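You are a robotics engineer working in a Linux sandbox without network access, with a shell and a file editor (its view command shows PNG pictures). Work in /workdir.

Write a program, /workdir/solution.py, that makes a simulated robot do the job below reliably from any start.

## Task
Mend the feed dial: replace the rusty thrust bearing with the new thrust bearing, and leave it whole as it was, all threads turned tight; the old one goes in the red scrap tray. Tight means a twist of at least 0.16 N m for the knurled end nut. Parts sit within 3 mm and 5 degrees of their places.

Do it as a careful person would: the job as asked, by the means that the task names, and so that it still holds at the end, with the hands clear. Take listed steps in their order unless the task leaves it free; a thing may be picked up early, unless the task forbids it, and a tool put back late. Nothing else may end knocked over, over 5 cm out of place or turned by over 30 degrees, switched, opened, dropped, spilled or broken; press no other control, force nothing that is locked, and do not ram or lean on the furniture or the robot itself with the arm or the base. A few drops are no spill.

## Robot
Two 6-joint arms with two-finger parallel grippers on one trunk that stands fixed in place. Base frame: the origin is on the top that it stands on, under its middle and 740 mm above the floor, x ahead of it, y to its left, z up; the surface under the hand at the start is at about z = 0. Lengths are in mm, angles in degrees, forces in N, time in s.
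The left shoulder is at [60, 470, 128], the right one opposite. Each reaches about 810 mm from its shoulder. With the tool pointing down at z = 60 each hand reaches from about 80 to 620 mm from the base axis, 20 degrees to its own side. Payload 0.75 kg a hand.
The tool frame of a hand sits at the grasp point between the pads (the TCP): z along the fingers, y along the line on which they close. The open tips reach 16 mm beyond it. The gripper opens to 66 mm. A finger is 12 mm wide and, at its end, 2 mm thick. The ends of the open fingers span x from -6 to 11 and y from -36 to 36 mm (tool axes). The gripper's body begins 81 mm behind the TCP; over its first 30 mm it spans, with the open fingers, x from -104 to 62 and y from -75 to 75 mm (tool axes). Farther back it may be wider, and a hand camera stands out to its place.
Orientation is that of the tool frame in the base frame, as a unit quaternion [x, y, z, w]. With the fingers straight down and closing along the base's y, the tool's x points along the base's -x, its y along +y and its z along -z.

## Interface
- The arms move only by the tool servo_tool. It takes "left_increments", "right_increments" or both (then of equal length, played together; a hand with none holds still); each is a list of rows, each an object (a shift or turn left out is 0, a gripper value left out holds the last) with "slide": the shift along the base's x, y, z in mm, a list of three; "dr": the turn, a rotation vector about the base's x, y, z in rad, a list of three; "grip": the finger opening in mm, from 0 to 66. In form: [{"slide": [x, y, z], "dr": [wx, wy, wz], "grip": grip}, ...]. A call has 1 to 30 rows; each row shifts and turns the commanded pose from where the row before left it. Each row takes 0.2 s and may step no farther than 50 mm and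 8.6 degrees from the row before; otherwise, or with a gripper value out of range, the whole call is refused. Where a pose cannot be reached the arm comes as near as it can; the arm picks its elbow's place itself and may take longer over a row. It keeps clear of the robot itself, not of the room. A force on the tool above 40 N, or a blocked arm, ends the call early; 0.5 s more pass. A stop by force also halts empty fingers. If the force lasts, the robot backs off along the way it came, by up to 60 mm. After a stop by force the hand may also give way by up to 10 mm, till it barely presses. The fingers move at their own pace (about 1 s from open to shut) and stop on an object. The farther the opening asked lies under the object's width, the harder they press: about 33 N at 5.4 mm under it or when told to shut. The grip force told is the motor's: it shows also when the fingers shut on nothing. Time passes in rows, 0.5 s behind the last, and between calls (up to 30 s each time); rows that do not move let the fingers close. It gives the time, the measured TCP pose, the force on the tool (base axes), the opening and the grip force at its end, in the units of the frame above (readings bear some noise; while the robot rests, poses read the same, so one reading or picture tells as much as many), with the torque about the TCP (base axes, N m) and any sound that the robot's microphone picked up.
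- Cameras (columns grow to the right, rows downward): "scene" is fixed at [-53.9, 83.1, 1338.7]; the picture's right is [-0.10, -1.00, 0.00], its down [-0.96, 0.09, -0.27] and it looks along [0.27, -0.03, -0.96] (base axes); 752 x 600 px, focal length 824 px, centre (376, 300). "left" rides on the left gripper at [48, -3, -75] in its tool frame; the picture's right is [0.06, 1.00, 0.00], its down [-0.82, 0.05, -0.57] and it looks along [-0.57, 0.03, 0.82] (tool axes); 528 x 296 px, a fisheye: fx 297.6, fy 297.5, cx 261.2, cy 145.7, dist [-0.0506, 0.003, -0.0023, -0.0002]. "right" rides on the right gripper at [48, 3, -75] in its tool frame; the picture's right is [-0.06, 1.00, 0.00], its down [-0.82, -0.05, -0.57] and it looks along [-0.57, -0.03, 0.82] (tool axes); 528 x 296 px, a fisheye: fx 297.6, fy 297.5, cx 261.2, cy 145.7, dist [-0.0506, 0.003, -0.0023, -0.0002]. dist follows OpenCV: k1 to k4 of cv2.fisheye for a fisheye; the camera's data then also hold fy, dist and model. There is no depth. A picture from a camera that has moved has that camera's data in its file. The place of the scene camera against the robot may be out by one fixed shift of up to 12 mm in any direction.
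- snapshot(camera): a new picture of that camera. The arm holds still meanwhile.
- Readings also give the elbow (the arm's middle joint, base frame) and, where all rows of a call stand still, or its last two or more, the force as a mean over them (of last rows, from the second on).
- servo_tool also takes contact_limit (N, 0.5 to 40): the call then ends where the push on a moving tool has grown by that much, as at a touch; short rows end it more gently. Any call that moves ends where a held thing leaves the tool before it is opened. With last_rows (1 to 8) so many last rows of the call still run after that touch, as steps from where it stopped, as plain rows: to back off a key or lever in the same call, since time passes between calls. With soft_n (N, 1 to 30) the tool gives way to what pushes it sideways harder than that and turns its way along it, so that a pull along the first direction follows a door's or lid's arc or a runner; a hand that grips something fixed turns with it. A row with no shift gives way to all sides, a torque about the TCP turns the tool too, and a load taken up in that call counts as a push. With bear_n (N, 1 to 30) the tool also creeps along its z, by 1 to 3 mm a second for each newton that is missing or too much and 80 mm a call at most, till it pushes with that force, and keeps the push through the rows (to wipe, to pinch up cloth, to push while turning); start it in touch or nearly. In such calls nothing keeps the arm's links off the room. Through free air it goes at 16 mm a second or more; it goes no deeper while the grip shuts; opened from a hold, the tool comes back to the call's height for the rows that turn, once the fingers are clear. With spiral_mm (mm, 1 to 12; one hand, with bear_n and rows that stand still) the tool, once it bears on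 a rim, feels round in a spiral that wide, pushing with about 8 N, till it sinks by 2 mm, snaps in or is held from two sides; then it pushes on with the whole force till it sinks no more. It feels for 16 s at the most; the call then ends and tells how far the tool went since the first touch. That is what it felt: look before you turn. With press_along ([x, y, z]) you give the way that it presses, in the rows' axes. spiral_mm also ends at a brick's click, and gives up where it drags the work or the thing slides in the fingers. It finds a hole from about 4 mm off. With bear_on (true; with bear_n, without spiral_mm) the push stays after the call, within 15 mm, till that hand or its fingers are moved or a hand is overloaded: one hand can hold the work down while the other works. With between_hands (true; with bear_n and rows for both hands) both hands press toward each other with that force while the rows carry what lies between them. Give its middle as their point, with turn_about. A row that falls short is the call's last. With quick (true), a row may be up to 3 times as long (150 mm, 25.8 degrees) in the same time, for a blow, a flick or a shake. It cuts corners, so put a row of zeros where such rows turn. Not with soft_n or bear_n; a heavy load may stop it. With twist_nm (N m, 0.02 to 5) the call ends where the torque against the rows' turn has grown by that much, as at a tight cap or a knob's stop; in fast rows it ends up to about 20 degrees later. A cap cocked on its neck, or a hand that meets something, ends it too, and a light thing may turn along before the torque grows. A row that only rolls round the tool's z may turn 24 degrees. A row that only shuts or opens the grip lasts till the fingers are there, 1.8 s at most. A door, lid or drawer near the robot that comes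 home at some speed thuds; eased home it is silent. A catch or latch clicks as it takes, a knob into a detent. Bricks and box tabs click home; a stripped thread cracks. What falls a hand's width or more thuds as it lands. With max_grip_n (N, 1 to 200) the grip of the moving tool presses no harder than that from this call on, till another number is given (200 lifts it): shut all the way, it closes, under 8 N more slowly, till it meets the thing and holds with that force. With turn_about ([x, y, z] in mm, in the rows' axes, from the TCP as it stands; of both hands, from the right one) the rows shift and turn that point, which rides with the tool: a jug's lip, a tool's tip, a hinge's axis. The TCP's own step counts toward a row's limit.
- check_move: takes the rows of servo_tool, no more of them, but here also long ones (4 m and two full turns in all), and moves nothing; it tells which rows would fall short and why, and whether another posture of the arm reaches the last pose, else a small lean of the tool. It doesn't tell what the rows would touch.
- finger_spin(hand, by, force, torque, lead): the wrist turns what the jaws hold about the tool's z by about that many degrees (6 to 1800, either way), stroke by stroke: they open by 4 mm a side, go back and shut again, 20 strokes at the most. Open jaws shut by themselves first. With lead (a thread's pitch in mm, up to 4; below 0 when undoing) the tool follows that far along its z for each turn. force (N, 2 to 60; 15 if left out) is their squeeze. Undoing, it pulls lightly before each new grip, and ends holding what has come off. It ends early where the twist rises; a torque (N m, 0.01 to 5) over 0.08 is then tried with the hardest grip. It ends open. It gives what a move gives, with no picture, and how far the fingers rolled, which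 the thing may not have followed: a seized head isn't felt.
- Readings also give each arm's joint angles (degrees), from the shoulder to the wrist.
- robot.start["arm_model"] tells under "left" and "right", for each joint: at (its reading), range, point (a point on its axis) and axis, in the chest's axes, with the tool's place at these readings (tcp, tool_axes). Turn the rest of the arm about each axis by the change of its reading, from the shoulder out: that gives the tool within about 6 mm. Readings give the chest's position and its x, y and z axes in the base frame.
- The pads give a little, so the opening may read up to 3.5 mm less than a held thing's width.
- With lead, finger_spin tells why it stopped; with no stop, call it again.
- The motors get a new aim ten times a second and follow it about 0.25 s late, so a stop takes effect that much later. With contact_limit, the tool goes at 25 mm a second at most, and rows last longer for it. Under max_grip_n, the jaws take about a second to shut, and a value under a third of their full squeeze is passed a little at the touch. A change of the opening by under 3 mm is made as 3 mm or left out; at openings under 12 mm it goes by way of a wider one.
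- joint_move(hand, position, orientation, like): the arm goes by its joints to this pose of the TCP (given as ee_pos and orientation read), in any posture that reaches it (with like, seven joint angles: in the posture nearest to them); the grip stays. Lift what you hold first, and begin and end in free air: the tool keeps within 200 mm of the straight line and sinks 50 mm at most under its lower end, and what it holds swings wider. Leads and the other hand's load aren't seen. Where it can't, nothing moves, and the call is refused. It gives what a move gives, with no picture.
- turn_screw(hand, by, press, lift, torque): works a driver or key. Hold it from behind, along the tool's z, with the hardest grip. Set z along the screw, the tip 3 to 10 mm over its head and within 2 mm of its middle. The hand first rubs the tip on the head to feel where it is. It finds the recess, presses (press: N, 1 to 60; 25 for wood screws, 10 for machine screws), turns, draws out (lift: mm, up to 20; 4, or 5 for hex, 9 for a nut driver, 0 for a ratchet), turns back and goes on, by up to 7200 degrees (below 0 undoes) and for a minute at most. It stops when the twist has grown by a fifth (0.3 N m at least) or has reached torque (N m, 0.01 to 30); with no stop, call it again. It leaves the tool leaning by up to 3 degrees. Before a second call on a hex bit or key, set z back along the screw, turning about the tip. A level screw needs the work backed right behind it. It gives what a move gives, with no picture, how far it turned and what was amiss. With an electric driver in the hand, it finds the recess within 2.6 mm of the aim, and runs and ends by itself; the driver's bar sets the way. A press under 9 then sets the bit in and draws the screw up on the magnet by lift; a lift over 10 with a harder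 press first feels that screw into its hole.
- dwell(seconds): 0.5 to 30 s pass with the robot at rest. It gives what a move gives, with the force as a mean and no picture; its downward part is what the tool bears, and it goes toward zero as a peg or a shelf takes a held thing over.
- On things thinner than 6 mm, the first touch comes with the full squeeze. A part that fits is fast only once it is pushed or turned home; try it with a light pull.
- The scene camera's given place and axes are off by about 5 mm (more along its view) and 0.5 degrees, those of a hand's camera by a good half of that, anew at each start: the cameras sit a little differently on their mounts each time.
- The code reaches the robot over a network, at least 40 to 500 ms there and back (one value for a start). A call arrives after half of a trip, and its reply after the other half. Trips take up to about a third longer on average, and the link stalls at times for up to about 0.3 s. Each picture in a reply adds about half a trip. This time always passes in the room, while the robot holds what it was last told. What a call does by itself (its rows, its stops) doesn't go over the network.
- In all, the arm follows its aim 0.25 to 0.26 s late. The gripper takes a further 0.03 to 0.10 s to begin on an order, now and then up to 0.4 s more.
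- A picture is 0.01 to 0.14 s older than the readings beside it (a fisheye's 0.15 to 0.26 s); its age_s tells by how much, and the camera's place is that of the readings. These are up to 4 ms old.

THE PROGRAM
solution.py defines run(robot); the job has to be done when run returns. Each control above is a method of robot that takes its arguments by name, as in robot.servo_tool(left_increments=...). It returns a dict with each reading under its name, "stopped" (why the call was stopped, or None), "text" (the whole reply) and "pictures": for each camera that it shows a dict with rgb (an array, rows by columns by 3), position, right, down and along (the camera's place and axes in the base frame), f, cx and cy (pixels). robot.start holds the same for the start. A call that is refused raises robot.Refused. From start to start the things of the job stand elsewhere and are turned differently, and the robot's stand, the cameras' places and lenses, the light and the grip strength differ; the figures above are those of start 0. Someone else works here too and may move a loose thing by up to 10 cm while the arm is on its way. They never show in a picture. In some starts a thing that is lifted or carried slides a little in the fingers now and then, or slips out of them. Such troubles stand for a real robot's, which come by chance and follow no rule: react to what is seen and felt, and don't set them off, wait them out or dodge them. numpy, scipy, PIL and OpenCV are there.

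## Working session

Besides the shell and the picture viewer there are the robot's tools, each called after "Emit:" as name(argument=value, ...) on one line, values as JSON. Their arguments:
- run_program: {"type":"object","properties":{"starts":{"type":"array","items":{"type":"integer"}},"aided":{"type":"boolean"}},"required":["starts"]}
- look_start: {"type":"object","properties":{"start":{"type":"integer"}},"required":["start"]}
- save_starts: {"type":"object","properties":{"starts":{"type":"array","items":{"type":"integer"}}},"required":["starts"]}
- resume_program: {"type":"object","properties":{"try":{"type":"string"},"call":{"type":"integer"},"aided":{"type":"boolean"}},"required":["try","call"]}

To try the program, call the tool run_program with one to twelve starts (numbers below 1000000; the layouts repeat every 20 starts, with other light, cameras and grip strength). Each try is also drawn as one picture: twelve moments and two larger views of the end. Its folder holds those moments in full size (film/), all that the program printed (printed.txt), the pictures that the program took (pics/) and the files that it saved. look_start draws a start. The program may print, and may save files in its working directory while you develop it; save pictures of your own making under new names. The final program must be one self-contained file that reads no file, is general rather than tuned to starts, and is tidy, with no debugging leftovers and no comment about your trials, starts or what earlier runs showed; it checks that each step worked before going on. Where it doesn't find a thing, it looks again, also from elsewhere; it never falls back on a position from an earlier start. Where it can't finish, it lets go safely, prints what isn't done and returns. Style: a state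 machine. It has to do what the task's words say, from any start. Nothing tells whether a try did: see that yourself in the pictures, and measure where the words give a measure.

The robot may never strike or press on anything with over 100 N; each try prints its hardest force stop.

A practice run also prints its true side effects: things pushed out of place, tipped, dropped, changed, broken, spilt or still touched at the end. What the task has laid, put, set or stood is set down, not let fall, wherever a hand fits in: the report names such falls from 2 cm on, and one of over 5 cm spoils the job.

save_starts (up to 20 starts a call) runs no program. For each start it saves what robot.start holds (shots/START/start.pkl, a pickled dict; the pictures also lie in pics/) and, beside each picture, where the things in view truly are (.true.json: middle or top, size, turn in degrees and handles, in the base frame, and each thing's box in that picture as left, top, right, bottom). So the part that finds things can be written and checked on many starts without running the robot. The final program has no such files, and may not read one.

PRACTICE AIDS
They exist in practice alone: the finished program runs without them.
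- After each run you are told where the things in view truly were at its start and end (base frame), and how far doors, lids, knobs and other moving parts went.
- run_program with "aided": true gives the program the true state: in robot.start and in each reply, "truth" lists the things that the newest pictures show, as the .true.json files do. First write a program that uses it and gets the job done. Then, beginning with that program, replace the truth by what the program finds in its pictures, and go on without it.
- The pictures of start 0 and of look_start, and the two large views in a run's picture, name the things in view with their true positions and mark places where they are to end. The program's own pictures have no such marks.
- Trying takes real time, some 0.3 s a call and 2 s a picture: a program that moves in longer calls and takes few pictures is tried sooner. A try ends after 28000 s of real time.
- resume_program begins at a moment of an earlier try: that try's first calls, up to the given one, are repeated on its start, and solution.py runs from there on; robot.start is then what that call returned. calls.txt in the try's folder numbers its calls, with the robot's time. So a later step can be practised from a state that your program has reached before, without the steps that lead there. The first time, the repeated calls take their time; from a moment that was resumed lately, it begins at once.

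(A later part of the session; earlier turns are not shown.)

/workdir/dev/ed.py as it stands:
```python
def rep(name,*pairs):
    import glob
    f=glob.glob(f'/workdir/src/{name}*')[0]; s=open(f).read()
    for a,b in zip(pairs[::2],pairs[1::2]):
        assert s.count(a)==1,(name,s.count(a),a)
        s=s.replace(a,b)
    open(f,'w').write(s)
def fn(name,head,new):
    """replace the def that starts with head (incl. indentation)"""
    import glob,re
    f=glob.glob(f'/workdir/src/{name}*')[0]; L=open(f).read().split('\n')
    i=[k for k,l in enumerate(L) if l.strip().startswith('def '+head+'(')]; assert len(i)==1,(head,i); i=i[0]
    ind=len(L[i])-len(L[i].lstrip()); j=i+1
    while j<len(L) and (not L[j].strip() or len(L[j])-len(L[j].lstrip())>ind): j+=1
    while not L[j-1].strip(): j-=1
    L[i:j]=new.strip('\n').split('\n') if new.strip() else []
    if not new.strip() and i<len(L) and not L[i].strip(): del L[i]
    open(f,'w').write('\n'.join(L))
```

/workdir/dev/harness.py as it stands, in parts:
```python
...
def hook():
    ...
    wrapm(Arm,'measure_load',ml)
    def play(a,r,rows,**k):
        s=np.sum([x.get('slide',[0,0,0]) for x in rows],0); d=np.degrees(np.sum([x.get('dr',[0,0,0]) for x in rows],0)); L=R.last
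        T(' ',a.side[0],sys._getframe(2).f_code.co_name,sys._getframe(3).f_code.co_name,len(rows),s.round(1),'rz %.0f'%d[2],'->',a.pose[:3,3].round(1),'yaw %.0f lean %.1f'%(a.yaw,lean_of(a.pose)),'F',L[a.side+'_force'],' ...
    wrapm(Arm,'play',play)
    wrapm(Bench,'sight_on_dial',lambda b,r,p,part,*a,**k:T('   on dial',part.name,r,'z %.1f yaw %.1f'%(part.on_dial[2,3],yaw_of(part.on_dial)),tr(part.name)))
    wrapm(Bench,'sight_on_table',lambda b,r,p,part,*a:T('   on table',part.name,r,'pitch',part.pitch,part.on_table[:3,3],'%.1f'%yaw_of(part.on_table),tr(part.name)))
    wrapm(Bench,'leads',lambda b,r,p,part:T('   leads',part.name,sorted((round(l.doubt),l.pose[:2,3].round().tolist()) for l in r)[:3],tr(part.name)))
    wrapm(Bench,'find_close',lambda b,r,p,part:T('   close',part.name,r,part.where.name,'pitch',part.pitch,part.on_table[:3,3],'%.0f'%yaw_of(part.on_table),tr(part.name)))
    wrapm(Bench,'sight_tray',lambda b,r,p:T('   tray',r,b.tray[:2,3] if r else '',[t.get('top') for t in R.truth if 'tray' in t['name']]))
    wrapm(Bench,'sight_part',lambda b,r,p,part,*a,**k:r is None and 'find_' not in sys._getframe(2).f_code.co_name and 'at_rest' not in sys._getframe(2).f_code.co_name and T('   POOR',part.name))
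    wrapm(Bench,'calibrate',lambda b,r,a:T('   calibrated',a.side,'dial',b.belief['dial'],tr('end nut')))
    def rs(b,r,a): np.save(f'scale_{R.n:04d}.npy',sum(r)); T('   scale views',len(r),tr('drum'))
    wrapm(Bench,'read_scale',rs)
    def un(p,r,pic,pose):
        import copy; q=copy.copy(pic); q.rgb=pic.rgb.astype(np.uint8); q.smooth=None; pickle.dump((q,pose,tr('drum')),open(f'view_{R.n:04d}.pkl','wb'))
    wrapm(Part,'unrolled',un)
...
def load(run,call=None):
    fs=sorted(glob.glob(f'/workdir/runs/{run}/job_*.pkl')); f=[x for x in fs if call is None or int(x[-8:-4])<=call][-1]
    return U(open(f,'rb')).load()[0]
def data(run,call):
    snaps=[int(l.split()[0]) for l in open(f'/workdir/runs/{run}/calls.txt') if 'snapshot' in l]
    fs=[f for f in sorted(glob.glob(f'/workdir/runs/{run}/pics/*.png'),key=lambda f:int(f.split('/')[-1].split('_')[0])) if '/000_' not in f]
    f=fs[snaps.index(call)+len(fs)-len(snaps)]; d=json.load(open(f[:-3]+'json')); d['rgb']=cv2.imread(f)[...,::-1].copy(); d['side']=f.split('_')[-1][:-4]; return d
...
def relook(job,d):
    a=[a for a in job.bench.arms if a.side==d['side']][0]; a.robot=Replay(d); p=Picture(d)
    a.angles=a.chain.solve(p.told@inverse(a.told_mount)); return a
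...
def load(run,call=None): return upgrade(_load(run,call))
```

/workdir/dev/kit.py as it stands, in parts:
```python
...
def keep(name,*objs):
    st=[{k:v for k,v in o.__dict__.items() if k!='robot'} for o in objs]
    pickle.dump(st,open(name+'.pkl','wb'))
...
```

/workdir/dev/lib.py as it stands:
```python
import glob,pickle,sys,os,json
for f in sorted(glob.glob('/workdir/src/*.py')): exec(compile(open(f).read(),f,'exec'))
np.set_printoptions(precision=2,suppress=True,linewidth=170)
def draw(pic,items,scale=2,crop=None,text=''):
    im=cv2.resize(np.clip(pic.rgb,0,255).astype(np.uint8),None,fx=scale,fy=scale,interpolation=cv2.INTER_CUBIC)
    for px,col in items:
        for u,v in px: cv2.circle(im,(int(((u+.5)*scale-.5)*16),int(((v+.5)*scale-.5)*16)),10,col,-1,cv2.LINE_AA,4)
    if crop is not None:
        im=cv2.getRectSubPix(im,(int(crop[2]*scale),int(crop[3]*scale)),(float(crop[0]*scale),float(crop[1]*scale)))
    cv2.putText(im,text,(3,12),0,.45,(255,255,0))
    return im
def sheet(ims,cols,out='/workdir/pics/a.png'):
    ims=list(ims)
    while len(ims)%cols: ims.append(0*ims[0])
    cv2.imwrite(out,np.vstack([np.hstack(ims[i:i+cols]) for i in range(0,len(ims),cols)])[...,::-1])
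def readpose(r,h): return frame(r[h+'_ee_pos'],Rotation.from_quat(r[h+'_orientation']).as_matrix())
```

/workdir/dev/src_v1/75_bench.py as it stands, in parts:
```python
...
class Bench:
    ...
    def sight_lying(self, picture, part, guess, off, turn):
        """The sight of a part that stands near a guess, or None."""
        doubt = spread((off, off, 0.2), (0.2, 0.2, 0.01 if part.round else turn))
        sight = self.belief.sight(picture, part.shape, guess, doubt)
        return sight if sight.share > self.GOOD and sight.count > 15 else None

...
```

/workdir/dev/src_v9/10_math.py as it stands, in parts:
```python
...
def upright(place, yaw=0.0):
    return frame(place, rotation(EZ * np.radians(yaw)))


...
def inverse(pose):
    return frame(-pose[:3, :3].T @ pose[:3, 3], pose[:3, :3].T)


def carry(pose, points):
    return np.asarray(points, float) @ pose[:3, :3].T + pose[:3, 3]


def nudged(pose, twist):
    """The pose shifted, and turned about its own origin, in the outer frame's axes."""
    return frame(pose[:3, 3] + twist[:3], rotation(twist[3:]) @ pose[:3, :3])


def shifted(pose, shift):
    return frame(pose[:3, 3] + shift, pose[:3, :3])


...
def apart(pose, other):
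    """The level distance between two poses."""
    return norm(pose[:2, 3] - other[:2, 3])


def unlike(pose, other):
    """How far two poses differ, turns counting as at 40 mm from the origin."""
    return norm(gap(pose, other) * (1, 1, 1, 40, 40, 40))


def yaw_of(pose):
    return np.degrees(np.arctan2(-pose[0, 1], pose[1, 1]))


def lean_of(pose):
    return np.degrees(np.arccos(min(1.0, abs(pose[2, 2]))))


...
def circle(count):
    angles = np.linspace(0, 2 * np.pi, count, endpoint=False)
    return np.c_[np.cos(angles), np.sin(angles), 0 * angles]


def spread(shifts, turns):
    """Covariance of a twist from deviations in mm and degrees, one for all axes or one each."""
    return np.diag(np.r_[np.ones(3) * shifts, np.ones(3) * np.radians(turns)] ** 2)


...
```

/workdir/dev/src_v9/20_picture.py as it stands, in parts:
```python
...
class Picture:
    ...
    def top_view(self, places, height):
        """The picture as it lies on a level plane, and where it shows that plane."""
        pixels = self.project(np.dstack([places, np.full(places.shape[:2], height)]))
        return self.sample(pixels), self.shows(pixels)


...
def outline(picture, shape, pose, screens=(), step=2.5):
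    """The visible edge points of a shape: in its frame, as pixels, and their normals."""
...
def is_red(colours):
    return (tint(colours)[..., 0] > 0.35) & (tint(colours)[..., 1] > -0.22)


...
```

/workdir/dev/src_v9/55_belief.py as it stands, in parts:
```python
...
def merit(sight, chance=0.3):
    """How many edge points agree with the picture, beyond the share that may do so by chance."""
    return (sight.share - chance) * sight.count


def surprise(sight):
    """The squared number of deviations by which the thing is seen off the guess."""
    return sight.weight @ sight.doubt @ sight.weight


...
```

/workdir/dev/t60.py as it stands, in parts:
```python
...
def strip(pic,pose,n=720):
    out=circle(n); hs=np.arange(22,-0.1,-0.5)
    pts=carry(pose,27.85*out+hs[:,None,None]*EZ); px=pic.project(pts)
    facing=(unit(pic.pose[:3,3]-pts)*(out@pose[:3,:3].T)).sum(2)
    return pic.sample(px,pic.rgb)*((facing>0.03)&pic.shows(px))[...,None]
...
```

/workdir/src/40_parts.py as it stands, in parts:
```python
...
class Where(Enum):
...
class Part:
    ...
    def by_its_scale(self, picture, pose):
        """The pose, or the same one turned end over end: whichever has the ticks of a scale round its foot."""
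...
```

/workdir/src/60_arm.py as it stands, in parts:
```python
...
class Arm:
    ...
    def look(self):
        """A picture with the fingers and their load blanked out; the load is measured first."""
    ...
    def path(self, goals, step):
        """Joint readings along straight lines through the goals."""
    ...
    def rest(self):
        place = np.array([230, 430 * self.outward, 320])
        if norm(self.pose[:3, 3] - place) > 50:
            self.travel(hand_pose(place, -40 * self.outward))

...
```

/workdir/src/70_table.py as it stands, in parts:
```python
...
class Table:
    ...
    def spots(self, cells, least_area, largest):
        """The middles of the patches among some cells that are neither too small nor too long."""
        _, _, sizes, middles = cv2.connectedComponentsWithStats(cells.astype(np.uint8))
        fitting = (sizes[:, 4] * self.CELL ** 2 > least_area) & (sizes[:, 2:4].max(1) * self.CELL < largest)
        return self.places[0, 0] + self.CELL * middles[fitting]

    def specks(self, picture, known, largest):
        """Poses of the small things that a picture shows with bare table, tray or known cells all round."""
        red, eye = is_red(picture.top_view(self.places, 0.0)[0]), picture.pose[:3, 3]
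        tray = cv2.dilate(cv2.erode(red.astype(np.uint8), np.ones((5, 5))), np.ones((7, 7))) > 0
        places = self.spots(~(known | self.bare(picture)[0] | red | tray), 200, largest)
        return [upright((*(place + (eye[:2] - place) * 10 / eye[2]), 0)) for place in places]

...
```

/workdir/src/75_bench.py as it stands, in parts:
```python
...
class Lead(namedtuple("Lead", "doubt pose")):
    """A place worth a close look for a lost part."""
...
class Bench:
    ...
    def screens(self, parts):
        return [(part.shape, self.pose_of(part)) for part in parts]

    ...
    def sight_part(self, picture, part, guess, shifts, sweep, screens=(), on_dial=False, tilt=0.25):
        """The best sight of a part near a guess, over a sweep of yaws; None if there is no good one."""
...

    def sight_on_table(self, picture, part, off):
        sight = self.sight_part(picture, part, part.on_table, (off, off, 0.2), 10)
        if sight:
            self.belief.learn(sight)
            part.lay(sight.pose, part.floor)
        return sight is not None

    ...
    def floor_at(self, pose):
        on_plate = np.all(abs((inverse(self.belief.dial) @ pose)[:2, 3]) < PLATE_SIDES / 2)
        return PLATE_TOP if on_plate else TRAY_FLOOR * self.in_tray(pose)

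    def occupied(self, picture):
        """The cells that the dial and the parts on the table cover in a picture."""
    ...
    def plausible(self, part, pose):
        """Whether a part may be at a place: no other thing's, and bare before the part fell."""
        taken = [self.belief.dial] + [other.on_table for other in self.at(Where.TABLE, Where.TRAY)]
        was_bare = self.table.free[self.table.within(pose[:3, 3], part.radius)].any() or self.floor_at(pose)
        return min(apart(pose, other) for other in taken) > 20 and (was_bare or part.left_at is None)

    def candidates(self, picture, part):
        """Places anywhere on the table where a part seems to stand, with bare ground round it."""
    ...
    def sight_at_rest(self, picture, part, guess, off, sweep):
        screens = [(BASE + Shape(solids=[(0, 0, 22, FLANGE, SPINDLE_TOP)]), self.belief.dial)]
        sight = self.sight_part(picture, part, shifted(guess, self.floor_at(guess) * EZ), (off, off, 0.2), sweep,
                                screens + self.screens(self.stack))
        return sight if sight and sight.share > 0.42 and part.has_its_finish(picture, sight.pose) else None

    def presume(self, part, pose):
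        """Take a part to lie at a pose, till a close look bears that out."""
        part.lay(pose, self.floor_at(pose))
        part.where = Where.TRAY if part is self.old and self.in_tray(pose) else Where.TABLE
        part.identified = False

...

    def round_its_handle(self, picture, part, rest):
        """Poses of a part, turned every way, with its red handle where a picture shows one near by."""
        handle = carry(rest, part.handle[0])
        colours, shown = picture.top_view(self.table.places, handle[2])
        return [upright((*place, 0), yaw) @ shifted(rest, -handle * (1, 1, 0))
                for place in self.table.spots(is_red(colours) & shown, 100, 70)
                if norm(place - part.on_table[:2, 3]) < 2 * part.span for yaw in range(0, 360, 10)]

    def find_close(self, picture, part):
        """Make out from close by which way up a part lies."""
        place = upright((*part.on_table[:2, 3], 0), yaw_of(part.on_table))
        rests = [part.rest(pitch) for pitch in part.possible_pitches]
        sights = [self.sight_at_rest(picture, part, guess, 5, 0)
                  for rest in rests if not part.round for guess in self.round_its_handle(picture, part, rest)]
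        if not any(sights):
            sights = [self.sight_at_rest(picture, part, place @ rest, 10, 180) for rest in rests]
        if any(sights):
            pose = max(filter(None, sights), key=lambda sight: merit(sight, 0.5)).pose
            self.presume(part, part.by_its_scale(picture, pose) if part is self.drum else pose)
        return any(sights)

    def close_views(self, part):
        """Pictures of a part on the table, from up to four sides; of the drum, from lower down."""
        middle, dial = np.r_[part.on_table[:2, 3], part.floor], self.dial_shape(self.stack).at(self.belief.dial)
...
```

View /workdir/pics/c.png

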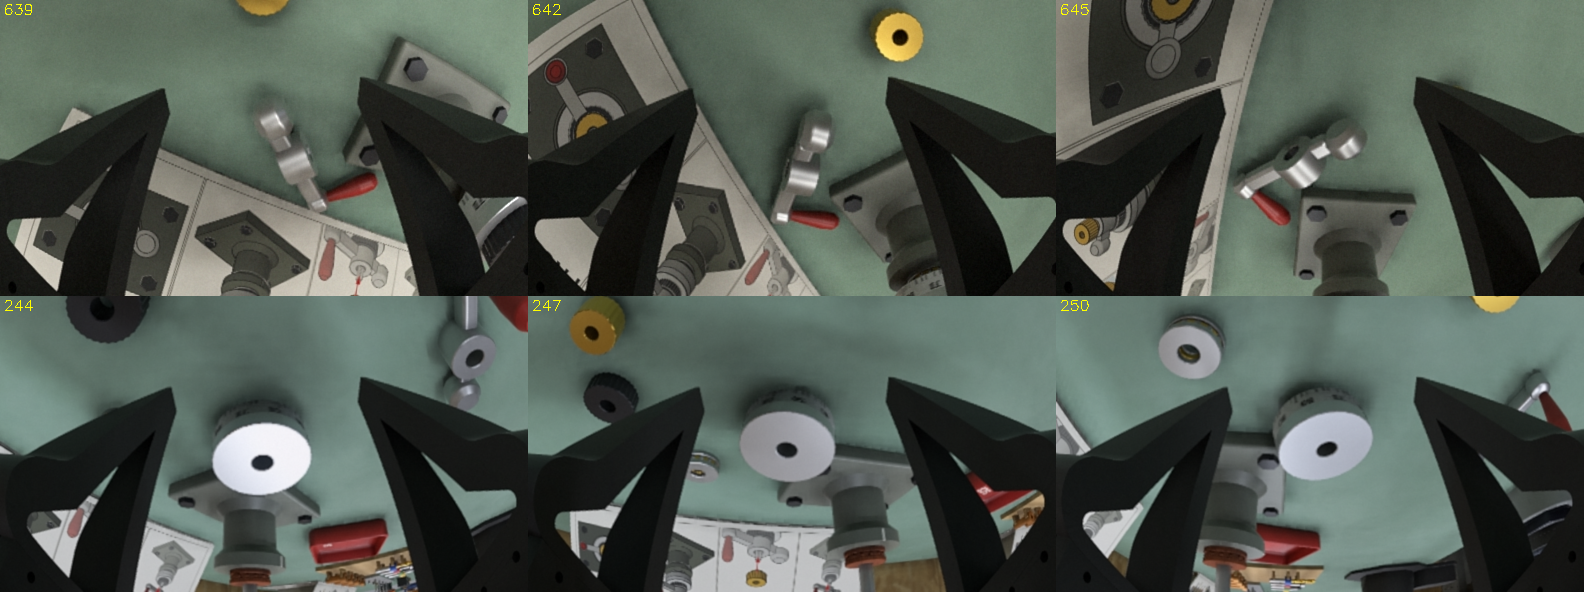

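```bash
cd /workdir && cp -r src dev/src_v10 && python - <<'E'
import sys; sys.path.insert(0,'dev')
from ed import *
rep('75','''    def sight_on_table(self, picture, part, off):
        sight = self.sight_part(picture, part, part.on_table, (off, off, 0.2), 10)
''','''    def sight_lying(self, picture, part, guess, off, sweep, screens=()):
        """A sight of a part on a level floor; a disc that is propped on something is told as if it lay flat."""
        sight = self.sight_part(picture, part, guess, (off, off, 0.2), sweep, screens)
        share = sight.share if sight else 0.0
        if share < 0.6 and part.round and part.left_at is not None and lean_of(guess) < 45:
            guesses = [nudged(guess, np.r_[6 * EZ, 0.25 * axis]) for axis in circle(6)]
            sights = [self.sight_part(picture, part, each, (off + 2, off + 2, 2), 0, screens, tilt=6)
                      for each in guesses]
            propped = max(filter(None, sights), key=merit, default=None)
            if propped and propped.share > max(share + 0.15, 0.6):
                shift = carry(propped.pose, part.height / 2 * EZ) - guess[:3, 3]
                return propped._replace(pose=shifted(guess, shift * (1, 1, 0)))
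        return sight

    def sight_on_table(self, picture, part, off):
        sight = self.sight_lying(picture, part, part.on_table, off, 10)
''','''        sight = self.sight_part(picture, part, shifted(guess, self.floor_at(guess) * EZ), (off, off, 0.2), sweep,
                                screens + self.screens(self.stack))
''','''        sight = self.sight_lying(picture, part, shifted(guess, self.floor_at(guess) * EZ), off, sweep,
                                 screens + self.screens(self.stack))
''')
fn('75','in_tray','''
    def in_tray(self, pose, margin=-12):
        return self.tray is not None and np.all(abs((inverse(self.tray) @ pose)[:2, 3]) < TRAY_SIDES / 2 + margin)
''')
fn('75','leads','''
    def red_spots(self, picture, height, among=True):
        """Poses off the tray at which a picture shows something small and red, like the crank's handle."""
        colours, shown = picture.top_view(self.table.places, height)
        poses = [upright((*place, 0)) for place in self.table.spots(is_red(colours) & shown & among, 100, 70)]
        return [pose for pose in poses if not self.in_tray(pose, 20)]

    def leads(self, picture, part):
        """Where a picture suggests that a part is: things of its shape or, if it may have toppled, of its size."""
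        guesses = islice(self.candidates(picture, part), 10)
        sights = [self.sight_at_rest(picture, part, guess, 3, 0) for guess in guesses]
        leads = [(400 * (1 - sight.share) + surprise(sight), sight.pose) for sight in sights if sight]
        if part.left_at is not None:
            known = self.occupied(picture)
            strays = [((50 if part.round else Lead.WEAK) + apart(pose, part.left_at), pose)
                      for pose in self.table.specks(picture, known, 3 * part.span + 15)]
            if not part.round:
                strays += [(50 + apart(pose, part.left_at) / 4, pose) for pose in self.red_spots(picture, 10, ~known)]
            leads += [(doubt, pose) for doubt, pose in strays if self.plausible(part, pose)]
        return [Lead(doubt + Lead.WEAK * sum(apart(pose, vain) < 25 for vain in part.false_leads), pose)
                for doubt, pose in leads]
''')
fn('75','round_its_handle','''
    def round_its_handle(self, picture, part, rest):
        """Poses of a part, turned every way, with its red handle where a picture shows one near by."""
        handle = carry(rest, part.handle[0])
        return [spot @ upright(0, yaw) @ shifted(rest, -handle * (1, 1, 0))
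                for spot in self.red_spots(picture, handle[2]) if apart(spot, part.on_table) < 2 * part.span
                for yaw in range(0, 360, 10)]
''')
fn('75','find_close','''
    def find_close(self, picture, part):
        """Make out from close by which way up a part lies."""
        place = upright((*part.on_table[:2, 3], 0), yaw_of(part.on_table))
        rests = [part.rest(pitch) for pitch in part.possible_pitches]
        by_handle = [guess for rest in rests if not part.round for guess in self.round_its_handle(picture, part, rest)]
        for guesses, off, sweep in ((by_handle, 5, 0), ([place @ rest for rest in rests], 10, 180)):
            sights = [self.sight_at_rest(picture, part, guess, off, sweep) for guess in guesses]
            sights = [sight for sight in sights if sight and self.plausible(part, sight.pose)]
            if sights:
                pose = max(sights, key=lambda sight: merit(sight, 0.5)).pose
                self.presume(part, part.by_its_scale(picture, pose) if part is self.drum else pose)
                return True
        return False
''')
rep('75','''        taken = [self.belief.dial] + [other.on_table for other in self.at(Where.TABLE, Where.TRAY)]
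''','''        taken = [self.belief.dial] + [other.on_table for other in self.at(Where.TABLE, Where.TRAY) if other is not part]
''')
E
cat > dev/t66.py <<'E'
"""offline: find_close"""
import sys,re,ast; sys.path.insert(0,'/workdir/dev')
from harness import *
from multiprocessing import Pool
cv2.setNumThreads(1)
def one(c):
    run,call=c; job=load(run,call-1); b=job.bench; d=data(run,call); a=relook(job,d); a.width=66; a.load=None; pic=a.look(); t=time.process_time()
    p=job.part; r=b.find_close(pic,p)
    tru=[l for l in open(f'/workdir/runs/{run}/trace.txt') if l.startswith(f'#{call} ') and 'close' in l][0]
    return f"{c} {p.name} {r} pitch {p.pitch} {yaw_of(p.on_table):.0f} mid {carry(p.on_table,p.height/2*EZ if p.round else (0,-6,27)).round()} {time.process_time()-t:.0f}s | was {tru.split(p.name)[1].strip()}"
if __name__=='__main__':
    C=[('050_start300',c) for c in (639,642,645,648,906,909)]+[('050_start303',c) for c in (244,247,250,253,359,362)]+[('045_start311',c) for c in (329,332,335,338,407,480,534)]
    for l in Pool(2).imap(one,C): print(l)
E
time python dev/t66.py
```

```text
('050_start300', 639) crank False pitch 0 -0 mid [ 405. -152.   27.] 50s | was False TABLE pitch 0 [ 404.94 -145.86    0.  ] -0 ([410.0, -106.0, 14.0], 42.0, 90)
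('050_start300', 642) crank True pitch 90 133 mid [ 410. -105.   14.] 16s | was True TABLE pitch 90 [ 424.3  -129.24   14.8 ] 133 ([410.0, -106.0, 14.0], 42.0, 90)
('050_start300', 645) crank True pitch -90 -50 mid [476. -53.  14.] 18s | was True TABLE pitch -90 [497.38 -70.03  14.8 ] -50 ([410.0, -106.0, 14.0], 42.0, 90)
('050_start300', 648) crank True pitch 90 132 mid [ 408. -105.   14.] 31s | was False TABLE pitch -90 [497.38 -70.03  14.8 ] -50 ([410.0, -106.0, 14.0], 42.0, 90)
('050_start300', 906) crank True pitch -90 -49 mid [472. -52.  14.] 17s | was True TABLE pitch -90 [494.19 -68.43  14.8 ] -49 ([410.0, -106.0, 14.0], 42.0, 90)
('050_start300', 909) crank True pitch -90 -50 mid [474. -53.  14.] 18s | was True TABLE pitch -90 [496.3  -69.76  14.8 ] -50 ([410.0, -106.0, 14.0], 42.0, 90)
('050_start303', 244) drum True pitch 0 -0 mid [ 306. -110.   11.] 9s | was True TABLE pitch 90 [ 299.89 -119.9    27.85] 61 ([305.0, -111.0, 18.0], -92.0, 15)
('050_start303', 247) drum True pitch 0 -0 mid [ 305. -111.   11.] 9s | was False TABLE pitch 90 [ 299.89 -119.9    27.85] 61 ([305.0, -111.0, 18.0], -92.0, 15)
('050_start303', 250) drum True pitch 0 -0 mid [ 306. -110.   11.] 9s | was False TABLE pitch 90 [ 299.89 -119.9    27.85] 61 ([305.0, -111.0, 18.0], -92.0, 15)
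('050_start303', 253) drum True pitch 0 -0 mid [ 305. -111.   11.] 9s | was False TABLE pitch 90 [ 299.89 -119.9    27.85] 61 ([305.0, -111.0, 18.0], -92.0, 15)
('050_start303', 359) drum True pitch 0 -0 mid [ 306. -112.   11.] 9s | was True TABLE pitch 90 [ 309.22 -104.23   27.85] -111 ([305.0, -111.0, 18.0], -92.0, 15)
('050_start303', 362) drum True pitch 0 -0 mid [ 306. -112.   11.] 9s | was True TABLE pitch 90 [ 315.09 -107.01   27.85] -156 ([305.0, -111.0, 18.0], -92.0, 15)
('045_start311', 329) rusty bearing True pitch 0 28 mid [206. -28.   6.] 7s | was True TABLE pitch 90 [204.1 -26.4  17. ] -82 None
('045_start311', 332) rusty bearing True pitch 0 28 mid [206. -29.   6.] 7s | was True TABLE pitch 90 [200.84 -35.05  17.  ] 65 None
('045_start311', 335) rusty bearing True pitch 90 -54 mid [208. -33.  17.] 6s | was True TABLE pitch 90 [204.93 -28.5   17.  ] -54 None
('045_start311', 338) rusty bearing True pitch 0 28 mid [205. -28.   6.] 7s | was True TABLE pitch 0 [208.31 -28.56   0.  ] -54 None
('045_start311', 407) rusty bearing True pitch 90 128 mid [408. 163.  21.] 7s | was True TRAY pitch 90 [411.44 158.6   21.  ] 128 None
('045_start311', 480) rusty bearing True pitch 90 86 mid [274. 332.  17.] 6s | was True TABLE pitch 90 [273.26 325.51  17.  ] 86 None
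('045_start311', 534) rusty bearing True pitch 90 -112 mid [425. 209.  17.] 7s | was True TABLE pitch 90 [427.14 215.02  17.  ] -112 None
real	2m8.676s
user	4m5.745s
sys	0m3.344s
```

```bash
cd /workdir && cat > dev/t67.py <<'E'
import sys,re,ast; sys.path.insert(0,'/workdir/dev')
from harness import *
from multiprocessing import Pool
cv2.setNumThreads(1)
def one(c):
    run,call=c; job=load(run,call-1); b=job.bench; d=data(run,call); a=relook(job,d); a.width=66; a.load=None; pic=a.look(); p=job.part
    S=[(b.belief.sight(pic,p.shape,g,spread((5,5,.2),(.25,.25,5))),pi) for pi in p.possible_pitches for g in b.round_its_handle(pic,p,p.rest(pi))]
    S.sort(key=lambda s:-merit(s[0],.3)); keep=[]
    for s,pi in S:
        if all(unlike(s.pose,k.pose)>25 for k,_ in keep): keep.append((s,pi))
    txt='; '.join(f'{pi} {s.pose[:2,3].round()} {s.share:.2f} n{s.count}' for s,pi in keep[:4])
    im=draw(pic,[(outline(pic,p.shape,s.pose)[1],col) for (s,_),col in zip(keep,((255,255,0),(0,0,255)))],scale=3,crop=(270,160,200,200),text=str(call))
    return f'{c} {txt}',im
if __name__=='__main__':
    C=[('050_start300',c) for c in (639,642,645,906)]+[('044_start302',224)]
    ims=[]
    for l,im in Pool(2).imap(one,C): print(l); ims.append(im)
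    t=load('050_start300',644).bench.table; f=cv2.resize(np.dstack([t.free*200]*3).astype(np.uint8),(600,600),interpolation=cv2.INTER_NEAREST)
    u=((np.array([497,-70])-t.places[0,0])/4+.5)*600/221; cv2.circle(f,(int(u[0]),int(u[1])),10,(255,0,0))
    sheet(ims+[f],3)
E
python dev/t67.py
```

```text
('050_start300', 639) 90 [ 420. -132.] 0.41 n287; -90 [515. -84.] 0.39 n163; -90 [378. -58.] 0.46 n85; -90 [483. -53.] 0.36 n187
('050_start300', 642) 90 [ 424. -129.] 0.50 n245; -90 [497. -67.] 0.43 n166; -90 [ 411. -134.] 0.35 n229; 90 [397.  -7.] 0.35 n165
('050_start300', 645) 90 [393. -30.] 0.59 n190; 90 [ 424. -130.] 0.50 n240; -90 [500. -34.] 0.49 n149; -90 [498. -70.] 0.70 n68
('050_start300', 906) 90 [ 420. -131.] 0.43 n253; -90 [494. -68.] 0.46 n166; -90 [ 409. -135.] 0.37 n237; 90 [487. -22.] 0.34 n162
('044_start302', 224) -90 [ 358. -448.] 0.45 n303; -90 [ 442. -480.] 0.31 n79; -90 [ 464. -477.] 0.27 n55; 90 [ 465. -453.] 0.25 n102
```

View /workdir/pics/a.png

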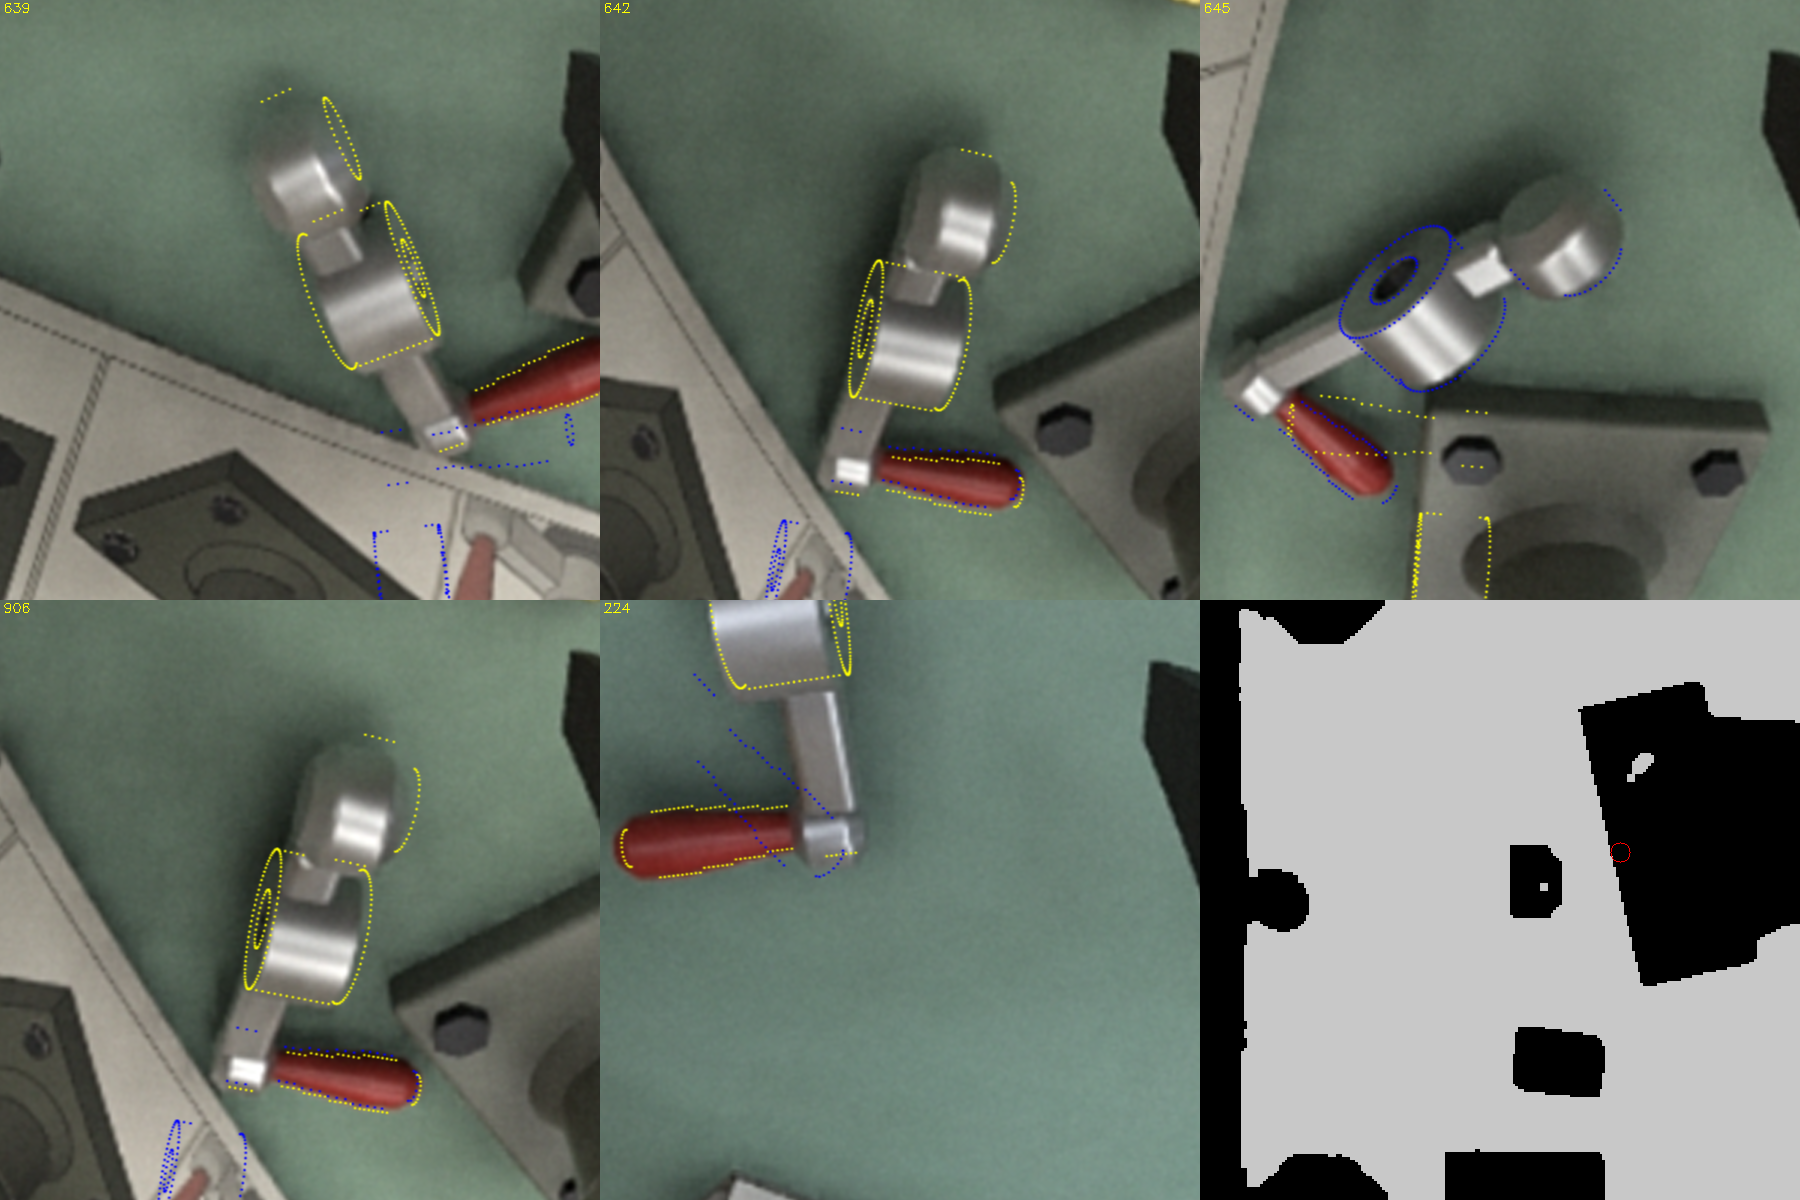

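```bash
cd /workdir && ls && wc -l src/* && grep -n "def was_bare\|def plausible\|def find_close\|def round_its_handle\|def sight_at_rest\|def merit\|def sight_lying" src/*.py
```

```text
dev
pics
runs
shots
solution.py
src
start0
    17 src/00_head.py
    96 src/10_math.py
   287 src/20_picture.py
    74 src/30_shapes.py
   155 src/40_parts.py
    89 src/50_chain.py
    82 src/55_belief.py
   286 src/60_arm.py
    91 src/70_table.py
   378 src/75_bench.py
   492 src/80_job.py
  2047 total
src/55_belief.py:6:def merit(sight, chance=0.3):
src/75_bench.py:160:    def sight_lying(self, picture, part, guess, off, sweep, screens=()):
src/75_bench.py:247:    def plausible(self, part, pose):
src/75_bench.py:265:    def sight_at_rest(self, picture, part, guess, off, sweep):
src/75_bench.py:298:    def round_its_handle(self, picture, part, rest):
src/75_bench.py:305:    def find_close(self, picture, part):
```

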